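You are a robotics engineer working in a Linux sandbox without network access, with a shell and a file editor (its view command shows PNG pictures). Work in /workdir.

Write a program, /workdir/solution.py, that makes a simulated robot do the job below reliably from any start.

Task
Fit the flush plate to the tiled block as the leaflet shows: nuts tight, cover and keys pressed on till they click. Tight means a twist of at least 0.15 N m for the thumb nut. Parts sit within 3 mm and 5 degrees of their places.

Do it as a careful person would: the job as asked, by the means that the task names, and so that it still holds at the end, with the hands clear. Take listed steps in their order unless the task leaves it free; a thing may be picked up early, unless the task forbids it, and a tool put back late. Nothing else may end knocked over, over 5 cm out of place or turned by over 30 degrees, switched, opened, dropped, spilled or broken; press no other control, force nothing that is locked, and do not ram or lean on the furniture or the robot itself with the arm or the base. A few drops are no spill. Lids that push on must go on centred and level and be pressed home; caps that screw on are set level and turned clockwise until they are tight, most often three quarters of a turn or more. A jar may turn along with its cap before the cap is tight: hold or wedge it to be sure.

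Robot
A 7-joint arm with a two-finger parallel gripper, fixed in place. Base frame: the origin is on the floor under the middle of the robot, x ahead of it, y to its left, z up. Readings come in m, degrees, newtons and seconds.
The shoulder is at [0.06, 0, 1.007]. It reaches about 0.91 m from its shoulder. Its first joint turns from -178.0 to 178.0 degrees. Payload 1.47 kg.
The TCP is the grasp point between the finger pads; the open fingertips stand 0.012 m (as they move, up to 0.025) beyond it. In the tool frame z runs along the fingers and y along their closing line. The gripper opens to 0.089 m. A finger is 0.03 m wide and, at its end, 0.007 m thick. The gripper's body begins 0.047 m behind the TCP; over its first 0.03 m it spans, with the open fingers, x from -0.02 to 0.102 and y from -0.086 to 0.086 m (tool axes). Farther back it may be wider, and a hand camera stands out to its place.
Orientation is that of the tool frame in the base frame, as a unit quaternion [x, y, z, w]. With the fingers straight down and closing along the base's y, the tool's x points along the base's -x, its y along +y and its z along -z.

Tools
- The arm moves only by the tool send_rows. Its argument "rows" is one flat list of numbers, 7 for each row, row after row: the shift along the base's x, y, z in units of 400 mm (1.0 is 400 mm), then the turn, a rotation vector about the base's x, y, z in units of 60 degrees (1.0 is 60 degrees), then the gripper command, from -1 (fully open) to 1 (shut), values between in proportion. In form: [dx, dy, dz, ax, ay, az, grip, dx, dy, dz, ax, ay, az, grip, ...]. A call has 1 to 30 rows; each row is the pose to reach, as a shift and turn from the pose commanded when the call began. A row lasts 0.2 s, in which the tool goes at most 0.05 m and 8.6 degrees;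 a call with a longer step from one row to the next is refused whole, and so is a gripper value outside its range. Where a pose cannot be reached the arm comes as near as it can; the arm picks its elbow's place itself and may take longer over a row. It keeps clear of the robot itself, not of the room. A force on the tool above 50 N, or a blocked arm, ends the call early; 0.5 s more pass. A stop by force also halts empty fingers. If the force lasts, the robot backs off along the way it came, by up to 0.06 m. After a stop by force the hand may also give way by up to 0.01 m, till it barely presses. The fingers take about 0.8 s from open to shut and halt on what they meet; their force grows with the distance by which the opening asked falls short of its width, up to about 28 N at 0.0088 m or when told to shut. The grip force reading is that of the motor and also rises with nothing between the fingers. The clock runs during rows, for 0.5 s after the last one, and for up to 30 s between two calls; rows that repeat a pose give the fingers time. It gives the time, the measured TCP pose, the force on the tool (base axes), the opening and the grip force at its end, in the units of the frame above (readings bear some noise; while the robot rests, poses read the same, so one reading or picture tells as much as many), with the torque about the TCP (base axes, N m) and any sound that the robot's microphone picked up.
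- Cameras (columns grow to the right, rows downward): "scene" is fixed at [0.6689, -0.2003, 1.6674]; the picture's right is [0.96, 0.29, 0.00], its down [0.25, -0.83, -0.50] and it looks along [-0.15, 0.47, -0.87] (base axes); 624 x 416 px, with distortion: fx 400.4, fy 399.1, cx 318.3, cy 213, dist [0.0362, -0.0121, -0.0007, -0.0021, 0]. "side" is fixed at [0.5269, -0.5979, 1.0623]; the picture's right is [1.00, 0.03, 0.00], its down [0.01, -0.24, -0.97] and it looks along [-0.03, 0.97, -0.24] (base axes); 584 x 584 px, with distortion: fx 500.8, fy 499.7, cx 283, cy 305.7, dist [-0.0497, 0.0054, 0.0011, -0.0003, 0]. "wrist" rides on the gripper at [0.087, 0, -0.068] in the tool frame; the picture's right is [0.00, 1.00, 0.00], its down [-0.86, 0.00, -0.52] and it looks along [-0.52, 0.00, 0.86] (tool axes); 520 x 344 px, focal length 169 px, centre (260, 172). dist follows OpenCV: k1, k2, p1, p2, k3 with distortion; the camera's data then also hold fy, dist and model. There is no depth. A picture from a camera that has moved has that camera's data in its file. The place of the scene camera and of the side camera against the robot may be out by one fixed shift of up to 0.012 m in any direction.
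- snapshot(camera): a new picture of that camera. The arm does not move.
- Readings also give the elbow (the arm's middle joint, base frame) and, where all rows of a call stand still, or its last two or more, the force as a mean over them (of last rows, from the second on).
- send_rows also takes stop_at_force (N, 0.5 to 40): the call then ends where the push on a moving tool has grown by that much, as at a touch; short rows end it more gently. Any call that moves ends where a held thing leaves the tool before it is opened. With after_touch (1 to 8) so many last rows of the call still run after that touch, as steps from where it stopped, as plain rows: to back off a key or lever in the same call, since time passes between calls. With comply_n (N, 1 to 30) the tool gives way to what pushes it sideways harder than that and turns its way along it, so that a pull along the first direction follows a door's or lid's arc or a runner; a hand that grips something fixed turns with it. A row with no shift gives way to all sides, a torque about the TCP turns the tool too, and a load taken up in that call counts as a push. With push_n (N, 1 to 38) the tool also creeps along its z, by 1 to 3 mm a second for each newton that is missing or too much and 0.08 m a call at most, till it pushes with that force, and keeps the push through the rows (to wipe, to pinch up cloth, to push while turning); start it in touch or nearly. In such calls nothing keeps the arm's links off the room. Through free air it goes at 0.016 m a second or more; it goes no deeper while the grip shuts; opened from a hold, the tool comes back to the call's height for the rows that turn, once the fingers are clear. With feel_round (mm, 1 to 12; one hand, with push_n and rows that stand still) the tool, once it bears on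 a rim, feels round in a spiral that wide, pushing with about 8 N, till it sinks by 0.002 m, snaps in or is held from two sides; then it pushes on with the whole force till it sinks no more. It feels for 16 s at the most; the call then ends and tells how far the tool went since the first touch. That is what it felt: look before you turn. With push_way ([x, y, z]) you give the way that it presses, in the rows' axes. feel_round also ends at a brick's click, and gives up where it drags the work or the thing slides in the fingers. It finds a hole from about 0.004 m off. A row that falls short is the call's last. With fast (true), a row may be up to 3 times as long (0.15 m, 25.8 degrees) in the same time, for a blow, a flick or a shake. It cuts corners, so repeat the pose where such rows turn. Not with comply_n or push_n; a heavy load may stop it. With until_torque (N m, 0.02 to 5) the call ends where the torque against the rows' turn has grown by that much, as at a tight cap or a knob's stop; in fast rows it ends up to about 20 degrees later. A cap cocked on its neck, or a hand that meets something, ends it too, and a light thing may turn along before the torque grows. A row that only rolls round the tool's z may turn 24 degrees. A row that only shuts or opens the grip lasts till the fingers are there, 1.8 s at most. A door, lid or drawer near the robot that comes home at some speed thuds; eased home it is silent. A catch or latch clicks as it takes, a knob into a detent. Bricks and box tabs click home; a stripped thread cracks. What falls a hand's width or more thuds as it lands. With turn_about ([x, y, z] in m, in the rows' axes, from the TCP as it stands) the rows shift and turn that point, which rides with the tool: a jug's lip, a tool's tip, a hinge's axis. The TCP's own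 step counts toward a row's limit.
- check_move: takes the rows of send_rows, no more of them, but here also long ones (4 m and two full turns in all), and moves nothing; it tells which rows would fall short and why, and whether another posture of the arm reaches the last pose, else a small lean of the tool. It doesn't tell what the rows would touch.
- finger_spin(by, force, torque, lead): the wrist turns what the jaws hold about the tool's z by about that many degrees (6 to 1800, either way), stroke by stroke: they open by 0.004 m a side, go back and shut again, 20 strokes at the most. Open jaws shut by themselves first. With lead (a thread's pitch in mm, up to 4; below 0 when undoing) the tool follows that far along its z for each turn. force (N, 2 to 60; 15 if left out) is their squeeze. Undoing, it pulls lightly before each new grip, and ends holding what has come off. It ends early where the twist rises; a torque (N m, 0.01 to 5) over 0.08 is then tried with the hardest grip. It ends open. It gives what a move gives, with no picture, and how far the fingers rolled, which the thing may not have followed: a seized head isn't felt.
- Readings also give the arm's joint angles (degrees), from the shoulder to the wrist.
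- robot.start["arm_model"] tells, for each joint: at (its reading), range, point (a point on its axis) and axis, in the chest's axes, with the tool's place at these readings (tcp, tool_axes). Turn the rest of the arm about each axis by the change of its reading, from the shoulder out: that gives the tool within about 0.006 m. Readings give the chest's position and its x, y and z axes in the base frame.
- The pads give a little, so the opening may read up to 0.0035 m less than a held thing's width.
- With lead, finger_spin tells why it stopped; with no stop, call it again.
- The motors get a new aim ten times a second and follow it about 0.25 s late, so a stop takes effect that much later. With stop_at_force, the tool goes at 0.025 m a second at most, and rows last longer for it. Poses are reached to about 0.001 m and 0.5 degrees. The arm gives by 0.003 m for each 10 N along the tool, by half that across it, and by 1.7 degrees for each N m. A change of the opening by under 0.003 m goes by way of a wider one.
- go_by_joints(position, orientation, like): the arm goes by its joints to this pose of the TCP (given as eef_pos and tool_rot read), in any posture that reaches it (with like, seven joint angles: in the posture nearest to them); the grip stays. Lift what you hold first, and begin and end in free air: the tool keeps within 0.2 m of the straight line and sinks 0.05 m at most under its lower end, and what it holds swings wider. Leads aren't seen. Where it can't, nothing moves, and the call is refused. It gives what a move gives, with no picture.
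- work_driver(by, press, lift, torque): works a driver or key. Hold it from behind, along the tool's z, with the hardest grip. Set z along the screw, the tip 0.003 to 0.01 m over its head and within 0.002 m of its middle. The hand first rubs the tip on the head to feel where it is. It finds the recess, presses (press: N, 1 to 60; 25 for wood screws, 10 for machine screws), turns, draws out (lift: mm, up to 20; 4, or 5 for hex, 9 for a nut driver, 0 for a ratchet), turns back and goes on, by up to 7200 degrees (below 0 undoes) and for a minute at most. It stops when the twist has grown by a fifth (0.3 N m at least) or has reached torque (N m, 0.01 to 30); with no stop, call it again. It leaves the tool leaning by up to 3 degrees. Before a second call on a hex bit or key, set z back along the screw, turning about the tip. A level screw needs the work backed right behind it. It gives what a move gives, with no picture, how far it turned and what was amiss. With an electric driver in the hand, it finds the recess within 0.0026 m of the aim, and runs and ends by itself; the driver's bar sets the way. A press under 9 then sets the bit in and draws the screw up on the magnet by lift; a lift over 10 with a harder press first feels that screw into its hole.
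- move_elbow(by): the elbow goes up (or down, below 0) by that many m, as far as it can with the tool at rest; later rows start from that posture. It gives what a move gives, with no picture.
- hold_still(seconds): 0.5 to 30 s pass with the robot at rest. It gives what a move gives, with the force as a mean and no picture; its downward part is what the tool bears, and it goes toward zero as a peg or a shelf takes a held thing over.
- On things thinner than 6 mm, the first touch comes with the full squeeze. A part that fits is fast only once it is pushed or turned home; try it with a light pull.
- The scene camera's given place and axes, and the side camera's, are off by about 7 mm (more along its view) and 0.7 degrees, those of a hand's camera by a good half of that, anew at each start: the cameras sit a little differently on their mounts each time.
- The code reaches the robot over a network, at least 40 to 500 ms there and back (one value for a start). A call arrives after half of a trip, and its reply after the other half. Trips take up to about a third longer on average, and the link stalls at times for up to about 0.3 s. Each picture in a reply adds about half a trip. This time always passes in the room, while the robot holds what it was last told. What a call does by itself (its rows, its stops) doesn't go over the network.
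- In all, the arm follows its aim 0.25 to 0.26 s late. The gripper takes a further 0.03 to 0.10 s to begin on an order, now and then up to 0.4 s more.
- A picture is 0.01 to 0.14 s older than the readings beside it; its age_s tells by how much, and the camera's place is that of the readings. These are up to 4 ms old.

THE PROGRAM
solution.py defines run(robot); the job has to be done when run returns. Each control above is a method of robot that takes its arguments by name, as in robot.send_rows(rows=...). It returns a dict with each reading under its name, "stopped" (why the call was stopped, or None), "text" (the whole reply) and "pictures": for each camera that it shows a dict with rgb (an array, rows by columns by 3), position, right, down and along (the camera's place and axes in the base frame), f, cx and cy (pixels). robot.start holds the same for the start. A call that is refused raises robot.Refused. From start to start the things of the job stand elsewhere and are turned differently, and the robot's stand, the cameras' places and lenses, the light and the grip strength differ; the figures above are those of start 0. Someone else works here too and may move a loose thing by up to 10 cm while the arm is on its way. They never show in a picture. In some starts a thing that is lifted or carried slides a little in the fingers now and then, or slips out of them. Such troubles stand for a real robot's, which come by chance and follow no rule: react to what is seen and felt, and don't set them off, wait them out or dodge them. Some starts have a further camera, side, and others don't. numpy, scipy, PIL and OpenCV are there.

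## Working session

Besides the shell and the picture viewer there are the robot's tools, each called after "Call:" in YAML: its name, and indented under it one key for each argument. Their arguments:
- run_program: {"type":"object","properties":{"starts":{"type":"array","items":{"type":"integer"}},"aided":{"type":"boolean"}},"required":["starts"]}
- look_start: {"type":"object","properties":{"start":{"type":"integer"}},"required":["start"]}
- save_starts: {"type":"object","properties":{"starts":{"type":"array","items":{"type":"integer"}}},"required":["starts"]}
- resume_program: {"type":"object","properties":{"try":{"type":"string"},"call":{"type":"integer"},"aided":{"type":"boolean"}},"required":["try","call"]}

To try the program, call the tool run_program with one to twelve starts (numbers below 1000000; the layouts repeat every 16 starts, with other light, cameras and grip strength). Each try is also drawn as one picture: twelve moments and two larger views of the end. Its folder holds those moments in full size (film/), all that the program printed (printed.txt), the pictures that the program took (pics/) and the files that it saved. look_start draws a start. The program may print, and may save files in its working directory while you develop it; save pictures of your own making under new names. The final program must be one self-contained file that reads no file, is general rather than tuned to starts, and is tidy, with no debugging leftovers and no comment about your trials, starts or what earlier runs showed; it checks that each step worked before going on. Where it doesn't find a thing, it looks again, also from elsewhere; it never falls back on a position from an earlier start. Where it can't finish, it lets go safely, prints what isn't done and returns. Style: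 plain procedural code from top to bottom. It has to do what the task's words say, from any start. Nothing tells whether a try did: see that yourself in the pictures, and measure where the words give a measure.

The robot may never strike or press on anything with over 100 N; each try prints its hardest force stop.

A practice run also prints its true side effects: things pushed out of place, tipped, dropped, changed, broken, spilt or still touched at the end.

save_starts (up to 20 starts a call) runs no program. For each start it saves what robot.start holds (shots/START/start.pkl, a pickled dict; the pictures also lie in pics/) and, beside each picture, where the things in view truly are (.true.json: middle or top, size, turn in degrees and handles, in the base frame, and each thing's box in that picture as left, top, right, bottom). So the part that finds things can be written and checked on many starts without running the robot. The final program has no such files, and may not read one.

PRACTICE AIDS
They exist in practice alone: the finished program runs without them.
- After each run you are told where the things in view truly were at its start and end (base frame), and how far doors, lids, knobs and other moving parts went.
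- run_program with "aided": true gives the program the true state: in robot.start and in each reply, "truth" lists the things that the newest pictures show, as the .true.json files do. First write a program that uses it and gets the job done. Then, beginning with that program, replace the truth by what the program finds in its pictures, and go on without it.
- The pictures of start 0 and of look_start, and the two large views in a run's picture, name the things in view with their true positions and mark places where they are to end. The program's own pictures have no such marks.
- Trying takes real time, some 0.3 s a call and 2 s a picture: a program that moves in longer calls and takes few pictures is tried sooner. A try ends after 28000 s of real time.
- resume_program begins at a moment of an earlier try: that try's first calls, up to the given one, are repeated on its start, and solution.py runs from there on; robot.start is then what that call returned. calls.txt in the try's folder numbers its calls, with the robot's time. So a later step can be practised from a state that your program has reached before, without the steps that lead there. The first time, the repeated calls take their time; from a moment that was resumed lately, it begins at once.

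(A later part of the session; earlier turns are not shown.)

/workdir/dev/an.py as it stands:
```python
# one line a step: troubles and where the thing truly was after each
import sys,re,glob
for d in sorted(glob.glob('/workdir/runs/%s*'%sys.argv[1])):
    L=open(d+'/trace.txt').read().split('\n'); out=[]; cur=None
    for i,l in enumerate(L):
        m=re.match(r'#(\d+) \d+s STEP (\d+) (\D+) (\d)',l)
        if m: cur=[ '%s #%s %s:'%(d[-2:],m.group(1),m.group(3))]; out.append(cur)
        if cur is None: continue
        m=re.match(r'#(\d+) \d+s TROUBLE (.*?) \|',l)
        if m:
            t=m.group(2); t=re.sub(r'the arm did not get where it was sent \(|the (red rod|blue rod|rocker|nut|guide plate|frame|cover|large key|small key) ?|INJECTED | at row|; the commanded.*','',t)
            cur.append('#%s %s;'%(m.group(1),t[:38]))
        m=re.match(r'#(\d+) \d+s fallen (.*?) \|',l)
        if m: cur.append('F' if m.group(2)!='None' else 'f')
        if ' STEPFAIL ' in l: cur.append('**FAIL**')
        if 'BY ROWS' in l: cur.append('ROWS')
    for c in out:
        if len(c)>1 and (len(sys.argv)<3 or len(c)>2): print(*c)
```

```bash
cd /workdir; ls; ls dev; wc -l dev/p*.py
```

```text
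dev
pics
runs
shots
solution.py
start0
an.py
cal0.pkl
cal1.pkl
crop.py
dbg.py
dv.py
ed.py
fallback_032.py
fitdev.py
full.py
g1.py
g2.py
g3.py
g4.py
lay.py
lay2.py
lay3.py
lay4.py
layouts.pkl
m1.py
m2.py
m3.py
mk.py
old
old2
old3
p1_geometry.py
p2_models.py
p3_vision.py
p4_motion.py
p5_find.py
p6_parts.py
p7_plan.py
p8_work.py
p9_run.py
stress.py
t1.py
t10.py
t11.py
t12.py
t13.py
t14.py
t15.py
t16.py
t17.py
t18.py
t19.py
t2.py
t20.py
t21.py
t22.py
t23.py
t24.py
t25.py
t26.py
t27.py
t3.py
t30.py
t31.py
t32.py
t33.py
t34.py
t35.py
t36.py
t37.py
t38.py
t39.py
t4.py
t40.py
t41.py
t42.py
t43.py
t44.py
t45.py
t46.py
t5.py
t6.py
t7.py
t8.py
t9.py
tc.py
tq.sh
tr.sh
v.py
x1.py
x10.py
x11.py
x2.py
x3.py
x4.py
x5.py
x6.py
x7.py
x8.py
x9.py
xlib.py
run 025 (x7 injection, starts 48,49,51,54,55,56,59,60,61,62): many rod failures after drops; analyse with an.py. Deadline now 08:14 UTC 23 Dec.
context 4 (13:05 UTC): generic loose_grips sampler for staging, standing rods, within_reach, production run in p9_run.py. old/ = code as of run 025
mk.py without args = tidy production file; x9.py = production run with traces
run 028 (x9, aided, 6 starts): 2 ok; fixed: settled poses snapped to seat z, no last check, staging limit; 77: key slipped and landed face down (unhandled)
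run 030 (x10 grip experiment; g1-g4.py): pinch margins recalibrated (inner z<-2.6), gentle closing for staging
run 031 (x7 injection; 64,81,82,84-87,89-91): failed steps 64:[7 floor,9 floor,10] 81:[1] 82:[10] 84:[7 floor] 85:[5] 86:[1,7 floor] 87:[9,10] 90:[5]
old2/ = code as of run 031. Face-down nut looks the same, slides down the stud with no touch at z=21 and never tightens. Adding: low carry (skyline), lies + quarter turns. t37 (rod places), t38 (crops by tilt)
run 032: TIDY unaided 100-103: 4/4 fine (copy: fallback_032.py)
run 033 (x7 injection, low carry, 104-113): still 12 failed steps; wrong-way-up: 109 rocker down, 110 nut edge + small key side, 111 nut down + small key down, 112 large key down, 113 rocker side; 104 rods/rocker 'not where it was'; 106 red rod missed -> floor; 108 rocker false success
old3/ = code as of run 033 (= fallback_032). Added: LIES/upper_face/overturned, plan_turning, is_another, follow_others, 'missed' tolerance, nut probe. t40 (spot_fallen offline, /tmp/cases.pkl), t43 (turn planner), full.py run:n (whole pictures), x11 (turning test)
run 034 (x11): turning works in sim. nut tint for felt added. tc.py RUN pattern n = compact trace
   87 dev/p1_geometry.py
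  140 dev/p2_models.py
  261 dev/p3_vision.py
  205 dev/p4_motion.py
   54 dev/p5_find.py
  323 dev/p6_parts.py
  320 dev/p7_plan.py
  351 dev/p8_work.py
   35 dev/p9_run.py
 1776 total
```

```bash
cd /workdir/dev; python3 an.py 035 2>&1 | head -150
```

```text
20 #155 red rod: #163 is not where it was; #185 the fingers did not close on ; #188 stopped in row 3: the held thing left ; #208 stopped in row 2: the held thing left ; F
23 #88 frame: #100 stopped in row 25: the held thing left; F
23 #162 nut: #176 stopped in row 3: the held thing left ; F
23 #365 cover: #376 stopped in row 3: the held thing left ; F
24 #135 nut: #148 the fingers did not close on ;
25 #20 rocker: #24 is not where it was;
25 #76 guide plate: #88 stopped in row 10: the held thing left; F
26 #20 rocker: #25 is not where it was;
27 #203 blue rod: #216 stopped in row 12: the held thing left; f f F f #262 was not found; f f F #281 is not where it was; f f #320 was not found; f
31 #20 rocker: #24 is not where it was; f
```

```bash
cd /workdir/dev; cat p1_geometry.py p2_models.py p3_vision.py
```

```text
"""Fits the flush plate to the tiled block, step by step as the leaflet shows.

Lengths are in mm, angles in degrees, and poses are 4 x 4 matrices. The block's frame has its
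origin in the middle of the tiles, x to the right and y to the back. A part's frame has its
origin in the middle of its top face; a rod's lies in its head, with y toward the tip.
"""
import functools
import itertools
import re

import cv2
import numpy as np
from scipy.ndimage import maximum_filter1d
from scipy.optimize import linprog
from scipy.spatial.transform import Rotation

state = {}


class Trouble(Exception):
    """A step did not go as planned."""


# ---------------------------------------------------------------- geometry

def pose(x=0.0, y=0.0, z=0.0, yaw=0.0, pitch=0.0, roll=0.0):
    T = np.eye(4)
    T[:3, :3] = Rotation.from_euler("ZYX", [yaw, pitch, roll], degrees=True).as_matrix()
    T[:3, 3] = x, y, z
    return T


def nudge(step):
    """The pose of a small step: three shifts and a rotation vector."""
    T = np.eye(4)
    T[:3, :3] = Rotation.from_rotvec(step[3:6], degrees=True).as_matrix()
    T[:3, 3] = step[:3]
    return T


def inv(T):
    return np.linalg.inv(T)


def apply(T, points):
    return np.asarray(points, float) @ T[:3, :3].T + T[:3, 3]


def shifted(T, x=0.0, y=0.0, z=0.0):
    """The pose T moved along the base's axes."""
    T = T.copy()
    T[:3, 3] += x, y, z
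    return T


def unit(v):
    return v / np.maximum(np.linalg.norm(v, axis=-1, keepdims=True), 1e-9)


def wrap(angle):
    return (angle + 180.0) % 360.0 - 180.0


def heading(v):
    return np.degrees(np.arctan2(v[1], v[0]))


def lean(T):
    """How far the z axis of T is from upright."""
    return np.degrees(np.arccos(np.clip(T[2, 2], -1, 1)))


def gap(A, B):
    """Distance and angle between two poses."""
    turn = Rotation.from_matrix(A[:3, :3].T @ B[:3, :3]).magnitude()
    return np.linalg.norm(A[:3, 3] - B[:3, 3]), np.degrees(turn)


def hand(position, yaw, pitch=0.0, roll=0.0):
    """A tool pose with the fingers down and the camera toward yaw; pitch lifts the camera."""
    return pose(*position, yaw, -pitch, 180.0 + roll)


def hand_angles(T):
    return np.array([heading(T[:, 0]), np.degrees(np.arcsin(np.clip(T[2, 0], -1, 1))), heading((-T[2, 2], -T[2, 1]))])


# ---------------------------------------------------------------- shapes of the things
# An outline is a list of samples: point, direction, and +1 or -1 where the side to the left of
# the direction (seen from above) is the brighter or the darker one, 0 where either may be.

def line(a, b, sign, spacing=3.0):
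    a, b = np.array(a, float), np.array(b, float)
    length = np.linalg.norm(b - a)
    t = np.linspace(1.8, length - 1.8, max(2, int(length / spacing)))[:, None]
    way = np.tile((b - a) / length, (len(t), 1))
    return np.c_[a + t * way, way, np.full(len(t), sign)]


def polygon(corners, z, sign, spacing):
    return np.vstack([line((*corners[i - 1], z), (*corners[i], z), sign, spacing) for i in range(len(corners))])


def rectangle(x0, x1, y0, y1, z, sign, spacing=3.0):
    return polygon([(x0, y0), (x1, y0), (x1, y1), (x0, y1)], z, sign, spacing)


def ring(x, y, z, radius, sign, count=16):
    a = np.arange(count) * 2 * np.pi / count
    return np.c_[x + radius * np.cos(a), y + radius * np.sin(a), np.full(count, z),
                 -np.sin(a), np.cos(a), np.zeros(count), np.full(count, sign)]


def key_outline(half_width, dot):
    return np.vstack([rectangle(-half_width, half_width, -31.5, 31.5, 0, 0), ring(0, 0, 0, dot, -1, 32)])


def cylinder(axis, *sections):
    """Points round a body of revolution; each section is a place on the axis and a radius."""
    circles = [ring(0, 0, place, radius, 0, 24)[:, :3] for place, radius in sections]
    return np.roll(np.vstack(circles), axis + 1, axis=1)


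ROD = [cylinder(1, (-7, 5.8), (-5.8, 7), (7, 7)), cylinder(1, (7, 3), (31, 3), (35, 1.8))]
NUT = [cylinder(2, (-11, 12), (0, 12))]
OUTLINES = {
    "block": np.vstack([rectangle(-67.5, 67.5, -51.5, 51.5, 0, -1, 5), rectangle(-130, 130, -97, 97, 0, 0, 10)]
                       + [ring(x, -85, 0, 5.9, 0) for x in (-26, 26)]
                       + [rectangle(x - 7, x + 7, -17, -11, -26, 1, 2) for x in (-26, 26)]),
    "rocker": np.vstack([rectangle(-8, 8, -29.5, 29.5, 0, 1, 2.5), ring(0, -10.5, 0, 5, -1, 24)]),
    "guide plate": np.vstack([rectangle(-67, 67, -51, 51, 0, 1, 5)] + [ring(x, 0, 0, 3.5, -1) for x in (-26, 26)]),
    "frame": np.vstack([rectangle(-105.6, 105.6, -68, 68, 0, 0, 7), line((58, 36, 0), (58, -36, 0), 0, 5),
                        line((-58, -36, 0), (-58, 36, 0), 0, 5)] + [ring(x, 0, 0, 3.5, -1) for x in (-82, 82)]),
    "nut": np.vstack([ring(0, 0, 0, 12, 0, 32), ring(0, 0, 0, 3.2, -1)]),
    "cover": np.vstack([rectangle(-110.2, 110.2, -72.5, 72.5, 0, 1, 8), rectangle(-55.3, -2.7, -32.6, 32.6, 0, -1, 5),
                        rectangle(8.9, 47.5, -32.6, 32.6, 0, -1, 5)]),
    "large key": key_outline(24.9, 10.1),
    "small key": key_outline(17.9, 7.25),
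    "board": rectangle(-131, 131, -138.5, 138.5, 0, -1, 8),
    "holder": np.vstack([rectangle(-33, 33, -11, 11, 0, 0)] + [ring(x, 0, 0, 4, -1) for x in (-20, 20)]),
}

# How high a thing's origin is over what it lies on, and after which turn it looks the same.
HEIGHTS = {"board": 9, "holder": 30, "cover": 23.8, "frame": 4, "guide plate": 4.8, "rocker": 16, "nut": 11,
           "red rod": 7, "blue rod": 7, "large key": 16, "small key": 16}
SYMMETRY = {"rocker": 360, "guide plate": 180, "frame": 180, "nut": 1, "red rod": 360, "blue rod": 360, "cover": 360,
            "large key": 180, "small key": 180, "board": 180, "holder": 180}
# The room that a thing takes up, as boxes: from and to in x, in y and in z.
BOXES = {
    "block": [(-130, -62, -97, 97, -46, 0), (62, 130, -97, 97, -46, 0), (-62, 62, -97, -46, -46, 0),
              (-62, 62, 46, 97, -46, 0), (-62, 62, -46, 46, -46, -26), (-41, 41, 20, 40, -46, -10),
              (-85, -79, -3, 3, 0, 13), (79, 85, -3, 3, 0, 13)],
    "board": [(-135, 135, -142.5, 142.5, -9, -3.2), (-135, -131, -142.5, 142.5, -9, 0), (131, 135, -142.5, 142.5, -9, 0),
              (-135, 135, -142.5, -138.5, -9, 0), (-135, 135, 138.5, 142.5, -9, 0)],
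    "holder": [(-33, 33, -11, 11, -30, 0)],
    "rocker": [(-8, 8, -29.5, 29.5, -16, 0), (-15, 15, 16.5, 22.5, -11, -5)],
    "guide plate": [(-67, 67, -51, 51, -4.8, 0), (-5, 5, -20, 20, 0, 11)],
    "frame": [(-105.6, -58, -68, 68, -4, 0), (58, 105.6, -68, 68, -4, 0), (-58, 58, -68, -42, -4, 0), (-58, 58, 42, 68, -4, 0),
              (-50, 50, -55, -43, 0, 11), (-50, 50, 43, 55, 0, 11)],
    "nut": [(-11, 11, -11, 11, -11, 0)],
    "red rod": [(-7, 7, -7, 7, -7, 7), (-3, 3, 7, 35, -3, 3)],
    "cover": [(-110, -55, -72.5, 72.5, -23.8, 0), (47, 110, -72.5, 72.5, -23.8, 0), (-2.8, 9, -33, 33, -23.8, 0),
              (-55, 47, -72.5, -32.5, -23.8, 0), (-55, 47, 32.5, 72.5, -23.8, 0)],
    "large key": [(-25.5, 25.5, -32, 32, -16, 0)],
    "small key": [(-18.5, 18.5, -32, 32, -16, 0)],
}
BOXES["blue rod"] = BOXES["red rod"]
# Weights of red, green and blue that bring out a coloured thing.
TINTS = {"red rod": (600, -810, 0), "blue rod": (-477, -477, 900), "board": (-1000, 1000, 0)}
HOLES = {"holder": 20, "guide plate": 26}  # how far from their middles the holes for the rods are
CLICKING = ("cover", "large key", "small key")
LARGE = ("holder", "cover", "frame", "guide plate")
# The other ways in which a small part can come to lie after a fall, each as a pitch and a roll.
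LIES = {"rocker": [(90, 0)], "nut": [(90, 0)], "large key": [(180, 0), (90, 0), (0, 90)], "small key": [(180, 0), (90, 0), (0, 90)]}
NUT_FLIP = pose(z=-11, roll=180)

# The leaflet's steps, each with the part's place from left to right on the block.
STEPS = [("rocker", -26), ("rocker", 26), ("guide plate", 0), ("frame", 0), ("nut", -82), ("nut", 82),
         ("red rod", -26), ("blue rod", 26), ("cover", 0), ("large key", -29), ("small key", 28.2)]
# What each part is lined up with, and its y and z when fitted.
SEATS = {"rocker": ("block", 10.5, -10), "guide plate": ("block", 0, -0.2), "frame": ("block", 0, 4), "nut": ("block", 0, 15),
         "red rod": ("guide plate", 0, 7), "blue rod": ("guide plate", 0, 7), "cover": ("frame", 0, 23.8),
         "large key": ("cover", 0, 30), "small key": ("cover", 0, 30)}
# How high over its goal a part may first touch, and from how high it is surely on its way in.
ENTRIES = {"rocker": (16, 5), "guide plate": (5, 2), "frame": (13, 2.5), "nut": (3, 1.2), "cover": (15, 2),
           "large key": (10, 2.5), "small key": (10, 2.5)}
# Places in the block's frame to look down on: a first round, and a second if something is missing.
SURVEYS = ([(-300, -110), (-60, -150), (160, -90), (420, -110)],
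           [(480, 20), (300, -190), (150, 40), (0, -20), (-150, 20), (-200, -190), (-420, -60)])
NUT_TORQUE = 0.25
TABLE_HEIGHT = 740.0
BLOCK_HEIGHT = 46.0
BOARD_HEIGHT = 5.8


def box_points(box, spacing):
    counts = [int(np.ceil((high - low) / spacing)) + 1 for low, high in zip(box[::2], box[1::2])]
    grid = np.stack(np.meshgrid(*[np.linspace(*ends) for ends in zip(box[::2], box[1::2], counts)]), -1).reshape(-1, 3)
    return grid[((grid == box[::2]) | (grid == box[1::2])).any(1)]


@functools.cache
def surface(kind):
    """Points all over a part."""
    if kind == "nut":
        return cylinder(2, *[(z, 12) for z in range(-11, 1)])
    if kind.endswith("rod"):
        return cylinder(1, (-7, 5.8), *[(y, 7) for y in np.linspace(-5.8, 7, 8)], *[(y, 3) for y in range(9, 32, 2)], (33, 2.4), (35.3, 1.6))
    return np.vstack([box_points(box, 2.5 if kind in LIES else 20) for box in BOXES[kind]])


def overturned(kind, T):
    return kind in LIES and lean(T) > 45


def upper_face(kind, T):
    """For a part at T: the frame, within the part's, of the face that is on top; its outline; its height."""
    if not overturned(kind, T):
        return np.eye(4), OUTLINES[kind], HEIGHTS[kind]
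    side = max([pose(pitch=90), pose(pitch=-90), pose(pitch=180), pose(roll=90), pose(roll=-90)], key=lambda side: (T @ side)[2, 2])
    corners = apply(inv(side), box_points(BOXES[kind][0], 999))
    low, high = corners.min(0), corners.max(0)
    x, y, height = high - low
    outline = rectangle(0.3 - x / 2, x / 2 - 0.3, 0.3 - y / 2, y / 2 - 0.3, 0, 1, 2.5)
    return side @ pose(*(low + high)[:2] / 2, high[2]), outline, height


# ---------------------------------------------------------------- pictures

MOUNT = np.array([[0, -0.8559, -0.5171, 86.6], [1, 0, 0, 0], [0, -0.5171, 0.8559, -67.8], [0, 0, 0, 1.0]])


def finger_length(opening):
    """How far the fingertips stand beyond the TCP."""
    return np.sqrt(55.0 ** 2 - (opening / 2 - 9.0) ** 2) - 30.0


def make_view(picture, opening=None):
    """A picture with its camera's data; for the wrist camera, give the fingers' opening."""
    camera = np.eye(4)
    camera[:3] = np.c_[picture["right"], picture["down"], picture["along"], 1000 * np.array(picture["position"])]
    view = {"rgb": picture["rgb"].astype(np.float32), "camera": camera, "dist": picture.get("dist"),
            "focal": np.array([picture["f"], picture.get("fy", picture["f"])]),
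            "centre": np.array([picture["cx"], picture["cy"]]) - 0.5,
            "free": np.ones(picture["rgb"].shape[:2], np.uint8)}
    if opening is not None:
        view["tool"] = camera @ inv(MOUNT)
        view["camera"] = view["tool"] @ state["mount"]
        mask_hand(view, opening)
    view["free"] = cv2.erode(view["free"], np.ones((5, 5), np.uint8), borderValue=0)
    return view


def mask_hand(view, opening):
    tip = finger_length(opening)
    pieces = [[(x, side * (opening / 2 + y), tip - s) for x in (-15.5, 15.5) for y, s in profile]
              for side in (-1, 1)
              for profile in (((0, 0), (8, 0), (0, 40), (13, 40)), ((0, 40), (20, 40), (36, 58), (36, 70), (0, 70)))]
    pieces.append([(x, y, z) for x in (-30, 28) for y in (-90, 90) for z in (-43, -60)])
    margin = 0 if state["calibrated"] else 18
    for piece in pieces:
        hull = cv2.convexHull(project(view, apply(view["tool"], piece)).round().astype(np.int32))
        cv2.fillConvexPoly(view["free"], hull, 0)
        cv2.polylines(view["free"], [hull], True, 0, margin + 1)


def project(view, points):
    local = apply(inv(view["camera"]), points)
    ahead = local[..., 2:] > 5
    xy = np.clip(local[..., :2] / np.where(ahead, local[..., 2:], 1), -20, 20)
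    if view["dist"] is not None:
        k1, k2, p1, p2, k3 = view["dist"]
        x, y = xy[..., 0], xy[..., 1]
        r2 = np.minimum(x * x + y * y, 1.5)
        gain = 1 + k1 * r2 + k2 * r2 ** 2 + k3 * r2 ** 3
        xy = np.stack([x * gain + 2 * p1 * x * y + p2 * (r2 + 2 * x * x),
                       y * gain + p1 * (r2 + 2 * y * y) + 2 * p2 * x * y], -1)
    return np.where(ahead, view["centre"] + view["focal"] * xy, -1000.0)


def sample(image, pixels, how=cv2.INTER_CUBIC):
    """The image's values at an array of pixel positions; zero outside it."""
    grid = pixels.reshape(len(pixels), -1, 2).astype(np.float32)
    return cv2.remap(image, grid, None, how).reshape(pixels.shape[:-1] + image.shape[2:])


def visible(view, pixels):
    return sample(view["free"], pixels, cv2.INTER_NEAREST) > 0


def flatten(view, plane, reach, step):
    """The picture as seen from straight above a plane, with its points and what is visible."""
    xs, ys = (np.arange(-r, r + step / 2, step) for r in reach)
    points = np.stack(np.broadcast_arrays(xs[None], ys[:, None], 0.0), -1)
    pixels = project(view, apply(plane, points))
    return sample(view["rgb"], pixels), points, visible(view, pixels)


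def correlate(image, kernel):
    return cv2.filter2D(np.ascontiguousarray(image, np.float32), -1, np.ascontiguousarray(kernel, np.float32),
                        borderType=cv2.BORDER_CONSTANT)


def best_poses(scores, plane, points, count, apart):
    """The highest scores that lie that far apart, with their poses; scores has a map for each angle."""
    best, found = np.max(list(scores.values()), 0), []
    for _ in range(count):
        at = np.unravel_index(best.argmax(), best.shape)
        found.append((best[at], plane @ pose(*points[at], max(scores, key=lambda angle: scores[angle][at]))))
        best[np.linalg.norm(points - points[at], axis=2) < apart] = -1
    return found


def search_outline(view, outline, plane, reach, step, angles, count):
    """The poses in a plane where an outline best follows the picture's edges, with their scores."""
    flat, points, seen = flatten(view, plane, reach, step)
    flat = cv2.GaussianBlur(np.log(np.maximum(flat, 0) + 20), (0, 0), 1.0)
    slope = cv2.Sobel(flat, cv2.CV_32F, 1, 0) + 1j * cv2.Sobel(flat, cv2.CV_32F, 0, 1)
    field = (slope ** 2).mean(2)
    field = field / (abs(field) + 0.04) * cv2.erode(seen.astype(np.uint8), np.ones((5, 5), np.uint8))
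    half = int(np.linalg.norm(outline[:, :2], axis=1).max() / step) + 2
    scores = {}
    for angle in angles:
        turn = np.exp(1j * np.radians(angle))
        at = (outline[:, 0] + 1j * outline[:, 1]) * turn / step
        kernel = np.zeros((2 * half + 1, 2 * half + 1), np.complex64)
        np.add.at(kernel, (half + at.imag.round().astype(int), half + at.real.round().astype(int)),
                  -((outline[:, 3] + 1j * outline[:, 4]) * turn) ** 2 / len(outline))
        scores[angle] = correlate(field.real, kernel.real) + correlate(field.imag, kernel.imag)
    return best_poses(scores, plane, points, count, 12 + step)


def find_edges(view, T, outline, radius):
    """For each sample, the picture's edge within radius pixels: found?, where, and its normal."""
    pixels = project(view, apply(T, outline[:, :3]))
    along = unit(project(view, apply(T, outline[:, :3] + 0.1 * outline[:, 3:6])) - pixels)
    normal = np.c_[-along[:, 1], along[:, 0]]
    offsets = np.arange(-radius - 1.5, radius + 1.6, 0.25)
    grid = (pixels[:, None, None] + offsets[:, None, None] * normal[:, None, None]
            + np.array([-0.8, 0, 0.8])[:, None] * along[:, None, None])
    profile = cv2.GaussianBlur(sample(view["rgb"], grid).mean(2), (11, 1), 2.0)
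    slope = 4 * np.gradient(profile, axis=1)
    strength = np.where(outline[:, 6:] == 0, np.linalg.norm(slope, axis=2) / 1.7, -outline[:, 6:] * slope.mean(2))
    peaks = np.zeros(strength.shape, bool)
    peaks[:, 5:-5] = (strength[:, 5:-5] >= strength[:, 4:-6]) & (strength[:, 5:-5] >= strength[:, 6:-4])
    best = (peaks * strength / (1 + 0.5 * (offsets / radius) ** 2)).argmax(1).clip(1, len(offsets) - 2)
    rows = np.arange(len(outline))
    before, at, after = (strength[rows, best + k] for k in (-1, 0, 1))
    shift = offsets[best] + 0.125 * (before - after) / np.minimum(before - 2 * at + after, -1e-6)
    seen = visible(view, pixels)
    return seen, seen & peaks[rows, best] & (at > 2.5), pixels + shift[:, None] * normal, normal


def fit_outline(views, outline, start, slack, radii=(4, 2.5, 1.5, 1.5), axes=None, mount=0):
    """Fits a pose to the edges in the views; gives it and the share of the outline that matches.

    slack tells how far the pose may be from start along and about the given axes. With mount,
    the wrist camera's seat on the hand is fitted too. outline may depend on the view and pose.
    """
    axes = start if axes is None else axes
    spread = np.r_[slack, 0.3, [5 * mount] * 3, [0.5 * mount] * 3]
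    free = np.flatnonzero(spread)
    x = np.zeros(13)
    seat = state["mount"]

    def place(x):
        if mount:
            for view in views:
                view["camera"] = view["tool"] @ seat @ nudge(x[7:])
        return axes @ nudge(x) @ inv(axes) @ start

    def misfit(x):
        T = place(x)
        return np.concatenate([((project(view, apply(T, edge[:, :3])) - pixels) * normal).sum(1) + x[6] * edge[:, 6]
                               for view, edge, pixels, normal in matches])

    for radius in radii:
        T, matches, shown, total = place(x), [], 0, 0
        for view in views:
            edge = outline(view, T) if callable(outline) else outline
            if len(edge):
                seen, ok, pixels, normal = find_edges(view, T, edge, radius)
                matches.append((view, edge[ok], pixels[ok], normal[ok]))
                shown, total = shown + seen.sum(), total + len(edge)
        if sum(len(match[1]) for match in matches) < 8:
            return start, 0.0
        error = misfit(x)
        slope = np.stack([(misfit(x + 0.01 * np.eye(13)[i]) - error) / 0.01 for i in free], 1)
        step = np.zeros(len(free))
        for scale in np.geomspace(radius, max(0.3, radius / 5), 6):
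            weight = 1 / (1 + ((error + slope @ step) / scale) ** 2) / (2 * scale) ** 2
            step = -np.linalg.solve(slope.T * weight @ slope + np.diag(spread[free] ** -2.0),
                                    slope.T * weight @ error + x[free] / spread[free] ** 2)
        x[free] += step
    if mount:
        state["mount"] = seat @ nudge(x[7:])
    return place(x), (abs(misfit(x)) < 0.7).sum() / max(shown, 0.35 * total)


def silhouette(view, T, solids, sign):
    """The outline of convex solids as this view shows them."""
    hulls, samples = [], []
    for points in solids:
        pixels = project(view, apply(T, points)).astype(np.float32)
        order = cv2.convexHull(pixels, clockwise=True, returnPoints=False).ravel()
        hulls.append(pixels[order])
        for a, b in zip(points[order], np.roll(points[order], -1, 0)):
            count = max(1, int(np.linalg.norm(b - a) / 2))
            samples += [(*(a + (b - a) * (k + 0.5) / count), *unit(b - a), sign, len(hulls)) for k in range(count)]
    samples = np.array(samples)
    bare = [all(cv2.pointPolygonTest(hull, tuple(pixel), True) < -0.5 for i, hull in enumerate(hulls, 1) if i != own)
            for pixel, own in zip(project(view, apply(T, samples[:, :3])).tolist(), samples[:, 7])]
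    return samples[bare, :7]


def disc(size):
    return cv2.getStructuringElement(cv2.MORPH_ELLIPSE, (size, size))


def tinted(view, kind):
    """For a coloured thing, the view with only that colour left bright; for the dark nut, with the felt lightened."""
    if kind == "nut":
        return dict(view, rgb=view["rgb"] + 0.5 * tinted(view, "board")["rgb"])
    if kind not in TINTS:
        return view
    if kind not in view:
        rgb = view["rgb"] * (state["grey"].mean() / state["grey"]).astype(np.float32)
        tint = np.clip(rgb @ np.float32(TINTS[kind]) / (rgb.sum(2) + 20), 0, 70)
        view[kind] = np.dstack([cv2.morphologyEx(tint, cv2.MORPH_CLOSE, disc(5))] * 3)
    return dict(view, rgb=view[kind])


def in_sight(eye, points, kind):
    """Which points of a thing of this kind are not hidden from the eye by a larger thing."""
    larger = [(state["block"], "block")] + [(T, other) for other in LARGE if other != kind for T in poses_of(other)]
    clear = np.ones(len(points), bool)
    for T, other in larger:
        start, end = apply(inv(T), points), apply(inv(T), eye)
        for x0, x1, y0, y1, _, top in BOXES[other]:
            x, y, _ = (start + (end - start) * (top - start[:, 2:]) / (end[2] - start[:, 2:])).T
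            clear &= ~((start[:, 2] < top - 2) & (x0 < x) & (x < x1) & (y0 < y) & (y < y1))
    return clear


def overlap(view, kind, T):
    """How well a rod at T and the patch of its colour in the view cover each other."""
    colour = (tinted(view, kind)["rgb"][..., 0] > 20).astype(np.uint8) & view["free"]
    points = apply(T, surface(kind))
    pixels = project(view, points)
    seen = visible(view, pixels) & in_sight(view["camera"][:3, 3], points, kind)
    shape = np.zeros_like(colour)
    for solid in ROD:
        cv2.fillConvexPoly(shape, cv2.convexHull((16 * project(view, apply(T, solid))).astype(np.int32)), 1, shift=4)
    on, near = ((cv2.dilate(shape, np.ones((size, size), np.uint8)) & colour).sum() for size in (3, 25))
    covered = sample(cv2.dilate(colour, disc(3)), pixels, cv2.INTER_NEAREST)[seen].sum()
    return covered / max(seen.sum(), 0.2 * len(seen)) * on / max(near, 1)


def fit_thing(views, kind, start, slack, radii=(4, 2.5, 1.5, 1.5), axes=None):
    """Fits a thing's pose to the views; gives it and how well it matches, from 0 to 1."""
    def outline(view, T):
        if kind == "nut":
            facing = unit(apply(inv(T), view["camera"][:3, 3]))[2]
            edge = np.vstack([silhouette(view, T, NUT, -1)] + [ring(0, 0, -11 * (facing < 0), 3.2, 0)] * int(abs(facing) > 0.4))
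        elif kind.endswith("rod"):
            edge = silhouette(view, T, ROD, 1)
        elif overturned(kind, start):
            face, edge, _ = upper_face(kind, start)
            edge = np.c_[apply(face, edge[:, :3]), edge[:, 3:6] @ face[:3, :3].T, edge[:, 6]]
        else:
            edge = OUTLINES[kind]
        return edge[in_sight(view["camera"][:3, 3], apply(T, edge[:, :3]), kind)]

    T, quality = fit_outline([view if kind == "board" else tinted(view, kind) for view in views], outline, start, slack, radii, axes)
    if not kind.endswith("rod"):
        return T, quality
    T = pose(*T[:3, 3], heading(T[:, 1]) - 90, 0, np.degrees(np.arcsin(np.clip(T[2, 1], -1, 1))))
    return T, min(overlap(view, kind, T) for view in views)


def colour_at(view, T, points):
    """The median colour at those of the points that are in sight."""
    pixels = project(view, apply(T, points))
    if len(points) == 0 or not visible(view, pixels).any():
        return np.full(3, np.nan)
    return np.median(sample(view["rgb"], pixels)[visible(view, pixels)], 0) + 1
```

```bash
cd /workdir/dev; cat p4_motion.py p5_find.py
```

```text
# ---------------------------------------------------------------- moving the arm

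SHOULDER = np.array([60.0, 0.0, 1007.0])
WRIST = (76.0, 247.0)  # how far the wrist is beside the tool's axis and behind the TCP
LONGEST_STRETCH = 642.0
FULL_OPENING = 89.0


def listen(reply):
    """Keeps track of the snaps and pops of the parts that click on."""
    state["sounds"] += re.findall("snap|click|pop|crack", str(reply.get("heard")))


def note(reply, asked=None):
    """Keeps the readings of a reply, and an estimate of the pose that the arm is told to hold."""
    tool = np.eye(4)
    tool[:3, :3] = Rotation.from_quat(reply["tool_rot"]).as_matrix()
    tool[:3, 3] = 1000 * np.array(reply["eef_pos"]) + np.mean(state["offsets"], 0)
    force = np.array(reply.get("mean force", reply["force"]), float)
    aim = tool.copy()
    if np.linalg.norm(force) > 3:
        aim[:3, 3] -= 0.15 * (force + tool[:3, 2] * (force @ tool[:3, 2]))
    if asked is not None and gap(asked, aim)[0] < 2 and gap(asked, aim)[1] < 0.6:
        aim = shifted(asked, *(0.4 * (aim[:3, 3] - asked[:3, 3])))
    listen(reply)
    state.update(reply=reply, tool=tool, aim=aim, force=force, opening=1000 * reply["width"])
    return reply


def rows_for(path):
    grip = float(np.clip(1 - 2 * state["grip"] / FULL_OPENING, -1, 1))
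    aim = state["aim"]
    return [float(value) for T in path
            for value in (*(T[:3, 3] - aim[:3, 3]) / 400,
                          *Rotation.from_matrix(T[:3, :3] @ aim[:3, :3].T).as_rotvec(degrees=True) / 60, grip)]


def send(path, **options):
    return note(state["robot"].send_rows(rows=rows_for(path), **options), path[-1])


def azimuth(position):
    return heading(np.asarray(position)[:2] - SHOULDER[:2])


def path_through(waypoints, stride=45.0, turn=8.0, start=None):
    """Small steps through the waypoints. The camera never swings past the side facing the robot."""
    path, here = [], state["aim"] if start is None else start
    for there in waypoints:
        a, b = hand_angles(here), hand_angles(there)
        outward = azimuth(here[:3, 3]), azimuth(there[:3, 3])
        direct = wrap(b[0] - a[0])
        around = wrap(b[0] - outward[1]) - wrap(a[0] - outward[0]) + wrap(outward[1] - outward[0])
        change = np.array([direct if abs(direct) < 20 else around, b[1] - a[1], b[2] - a[2]])
        angle = np.hypot(abs(change[0]) + abs(change[2]), change[1])
        count = max(1, int(np.ceil(max(gap(here, there)[0] / stride, angle / turn))))
        for t in np.arange(1, count + 1) / count:
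            path.append(hand(here[:3, 3] + t * (there[:3, 3] - here[:3, 3]), *(a + t * change)))
        here = there
    return path


def go(*waypoints, within=12.0, stride=45.0):
    """Moves through free air to the last waypoint, and corrects till the tool is that close to it."""
    path = path_through(waypoints, stride)
    for first in range(0, len(path), 30):
        rows = path[first:first + 30]
        reply = send(rows)
        distance, angle = gap(state["tool"], rows[-1])
        if reply["stopped"] or distance > 15 or angle > 4:
            raise Trouble("the arm did not get where it was sent (%s)" % (reply["stopped"] or "out of reach"))
    for _ in range(4):
        if gap(state["tool"], path[-1])[0] > within:
            send([shifted(path[-1], *(state["aim"][:3, 3] - state["tool"][:3, 3]))])


def feel_to(T, force, **options):
    """Moves in short steps toward T; tells whether a touch of that force ended the move."""
    return bool(send(path_through([T], 4.0)[:30], stop_at_force=force, **options)["stopped"])


def set_opening(opening):
    state["grip"] = opening
    send([state["aim"]])


def snapshot():
    """A wrist picture. Its camera data also tell the steady offset of the readings from it."""
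    reply = state["robot"].snapshot(camera="wrist")
    listen(reply)
    view = make_view(reply["pictures"]["wrist"], state["opening"])
    state["offsets"].append(view["tool"][:3, 3] - 1000 * np.array(state["reply"]["eef_pos"]))
    return view


def camera_on(target, distance, yaw, pitch):
    """The tool pose at which the wrist camera looks at target from that distance."""
    T = hand((0, 0, 0), yaw, pitch)
    return shifted(T, *(np.asarray(target)[:3] - apply(T @ MOUNT, (0, 0, distance))))


def arm_at(joints):
    """The tool's pose at these joint angles, with a point on each joint's axis and the axis."""
    model = state["arm"]
    T, points, axes = state["chest"], [], []
    for angle, at, point, axis in zip(joints, model["at"], 1000 * np.array(model["point"]), np.array(model["axis"])):
        points.append(apply(T, point))
        axes.append(T[:3, :3] @ axis)
        turn = np.eye(4)
        turn[:3, :3] = cv2.Rodrigues(np.radians(angle - at) * axis)[0]
        turn[:3, 3] = point - turn[:3, :3] @ point
        T = T @ turn
    tool = np.eye(4)
    tool[:3] = np.c_[np.array(model["tool_axes"]).T, 1000 * np.array(model["tcp"])]
    return T @ tool, np.array(points), np.array(axes)


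def solve_joints(T, joints):
    """Joint angles near the given ones that reach T with the third joint kept, or None."""
    moving = [0, 1, 3, 4, 5, 6]
    for _ in range(20):
        tool, points, axes = arm_at(joints)
        error = np.r_[(T[:3, 3] - tool[:3, 3]) / 300, cv2.Rodrigues(T[:3, :3] @ tool[:3, :3].T)[0].ravel()]
        if np.linalg.norm(error) < 0.004:
            return joints
        slope = np.c_[np.cross(axes, tool[:3, 3] - points) / 300, axes][moving].T
        step = np.degrees(np.linalg.solve(slope.T @ slope + 1e-3 * np.eye(6), slope.T @ error))
        joints[moving] += step * min(1, 25 / abs(step).max())
    return None


def stretch(T):
    """How far the wrist is from the shoulder, at the least, with the tool at T."""
    x, y, z = apply(inv(T), SHOULDER)
    return np.hypot(np.hypot(x, y) - WRIST[0], z + WRIST[1])


def within_reach(T):
    """The pose T, drawn toward the robot as far as needed to keep the arm from being stretched."""
    for _ in range(3):
        T = shifted(T, *(min(LONGEST_STRETCH - stretch(T), 0) * unit(T[:2, 3] - SHOULDER[:2])))
    return T


def posture_for(T):
    """Joint angles with the elbow up and the wrist unwound that reach T with room to spare, or None."""
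    outward = azimuth(T[:3, 3])
    low, high = np.array(state["arm"]["range"]).T
    for bend in (50.0, -40.0) if stretch(T) < LONGEST_STRETCH else ():
        joints = solve_joints(T, np.array([outward, 25, 0, 110, 0, bend, -wrap(hand_angles(T)[0] - outward)]))
        if joints is not None and (joints > low + 15).all() and (joints < high - 15).all() and abs(joints[4]) < 80:
            wrist = arm_at(joints)[1][5]
            if 190 < np.linalg.norm(wrist - SHOULDER) < LONGEST_STRETCH and wrist[2] > TABLE_HEIGHT + 85:
                return joints
    return None


def pose_over(target, distance):
    """A pose within reach from which the wrist camera looks down on target."""
    for pitch, outward in itertools.product((31, 15, 0, 45, -15), (0, -60, 60, -120)):
        T = camera_on(target, distance, azimuth(target), pitch)
        T = shifted(T, *(outward * unit(target[:2] - SHOULDER[:2])), target[2] + distance - (T @ MOUNT)[2, 3])
        if posture_for(T) is not None:
            return T
    raise Trouble("a place is out of the camera's reach")


def go_by_joints(T, like):
    """Goes to T in a posture like the given one; by rows, with the elbow raised, if that is refused."""
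    position = (T[:3, 3] - np.mean(state["offsets"], 0)) / 1000
    try:
        reply = note(state["robot"].go_by_joints(position=position.tolist(), like=[float(angle) for angle in like],
                                                 orientation=Rotation.from_matrix(T[:3, :3]).as_quat().tolist()), T)
    except state["robot"].Refused:
        trace("BY ROWS")
        if abs(like[2] - state["reply"]["joint angles"][2]) > 20:
            note(state["robot"].move_elbow(by=0.2))
        return go(T, within=1.5)
    if reply["stopped"]:
        raise Trouble("the arm was stopped (%s)" % reply["stopped"])


def go_upright(T):
    """Goes by the joints to a pose high over the table, in the posture with the elbow up."""
    like = posture_for(T)
    go_by_joints(T, state["reply"]["joint angles"] if like is None else like)


def go_exactly(T):
    """A last short move through free air, which the joints make more exactly than rows do."""
    if gap(state["tool"], T)[1] > 5:
        go(T)
    for _ in range(2):
        go_by_joints(T, state["reply"]["joint angles"])
        miss = (state["tool"] - T)[:3, 3]
        if np.linalg.norm(miss[:2]) < 0.4:
            break
        T = shifted(T, *(-0.7 * miss[:2]))


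def push(force, seconds=1.0, **options):
    """Presses straight down with that force."""
    send([state["aim"]] * round(5 * seconds), push_n=force, push_way=[0, 0, -1], **options)


# ---------------------------------------------------------------- finding the block and the parts

def block_candidates(view, plane, reach, step):
    top = OUTLINES["block"][OUTLINES["block"][:, 2] == 0]
    return search_outline(view, top, plane, reach, step, range(0, 180, 3), 3)


def confirm_block(guess):
    """Looks down on a likely place of the block; gives its pose and the view if it is there."""
    go_upright(pose_over(guess[:3, 3], 270))
    view = snapshot()
    for _, T in block_candidates(view, pose(*guess[:3, 3]), (260, 260), 2.5):
        for turned in (T, T @ pose(yaw=180)):
            T, quality = fit_outline([view], OUTLINES["block"], turned, (8, 8, 8, 0, 0, 3), (5, 3, 2, 1.5))
            red, blue = (colour_at(view, T, ring(x, -85, 0, 2, 0)[:, :3]) for x in (-26, 26))
            if quality > 0.45 and red[0] / red[2] > 1.8 * blue[0] / blue[2]:
                return T, view
    return None


def find_block():
    """Tries the places that the first pictures suggest, then looks all round the robot."""
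    plane = pose(350, 0, TABLE_HEIGHT + BLOCK_HEIGHT)
    views = [make_view(picture, state["opening"] if name == "wrist" else None)
             for name, picture in state["robot"].start["pictures"].items()]
    for direction in (None, 0, 50, -50, 100, -100):
        if direction is not None:
            go_upright(pose_over(apply(pose(*SHOULDER, direction), (500, 0, -250)), 400))
            views = [snapshot()]
        guesses = sorted((found for view in views for found in block_candidates(view, plane, (700, 900), 4)),
                         key=lambda found: -found[0])
        for _, guess in [g for g in guesses if 250 < np.linalg.norm(g[1][:2, 3] - SHOULDER[:2]) < 760][:2]:
            found = confirm_block(guess)
            if found:
                return found
    raise Trouble("the tiled block was not found")


def measure_block():
    """Finds the block, and from several views of it the wrist camera's true seat on the hand."""
    block, first = find_block()
    outward = azimuth(block[:3, 3])
    views = [first]
    for x, distance, yaw, pitch in ((-70, 160, 0, 18), (70, 160, 0, 18), (0, 160, -75, 0), (0, 170, 0, -12), (0, 160, 75, 0)):
        go(camera_on(apply(block, (x, -10, 0)), distance, outward + yaw, pitch))
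        views.append(snapshot())
    block, quality = fit_outline(views, OUTLINES["block"], block, (8, 8, 8, 0, 0, 3), (10, 8, 6, 4, 3, 2, 1.5, 1.5), mount=1)
    if quality < 0.55:
        raise Trouble("the views of the block do not agree")
    grey = np.mean([colour_at(view, block, rectangle(-110, 110, -68, 75, 0, 0, 10)[:, :3]) for view in views], 0)
    state.update(block=block, calibrated=True, table=block[2, 3] - BLOCK_HEIGHT, grey=grey)
    return quality
```

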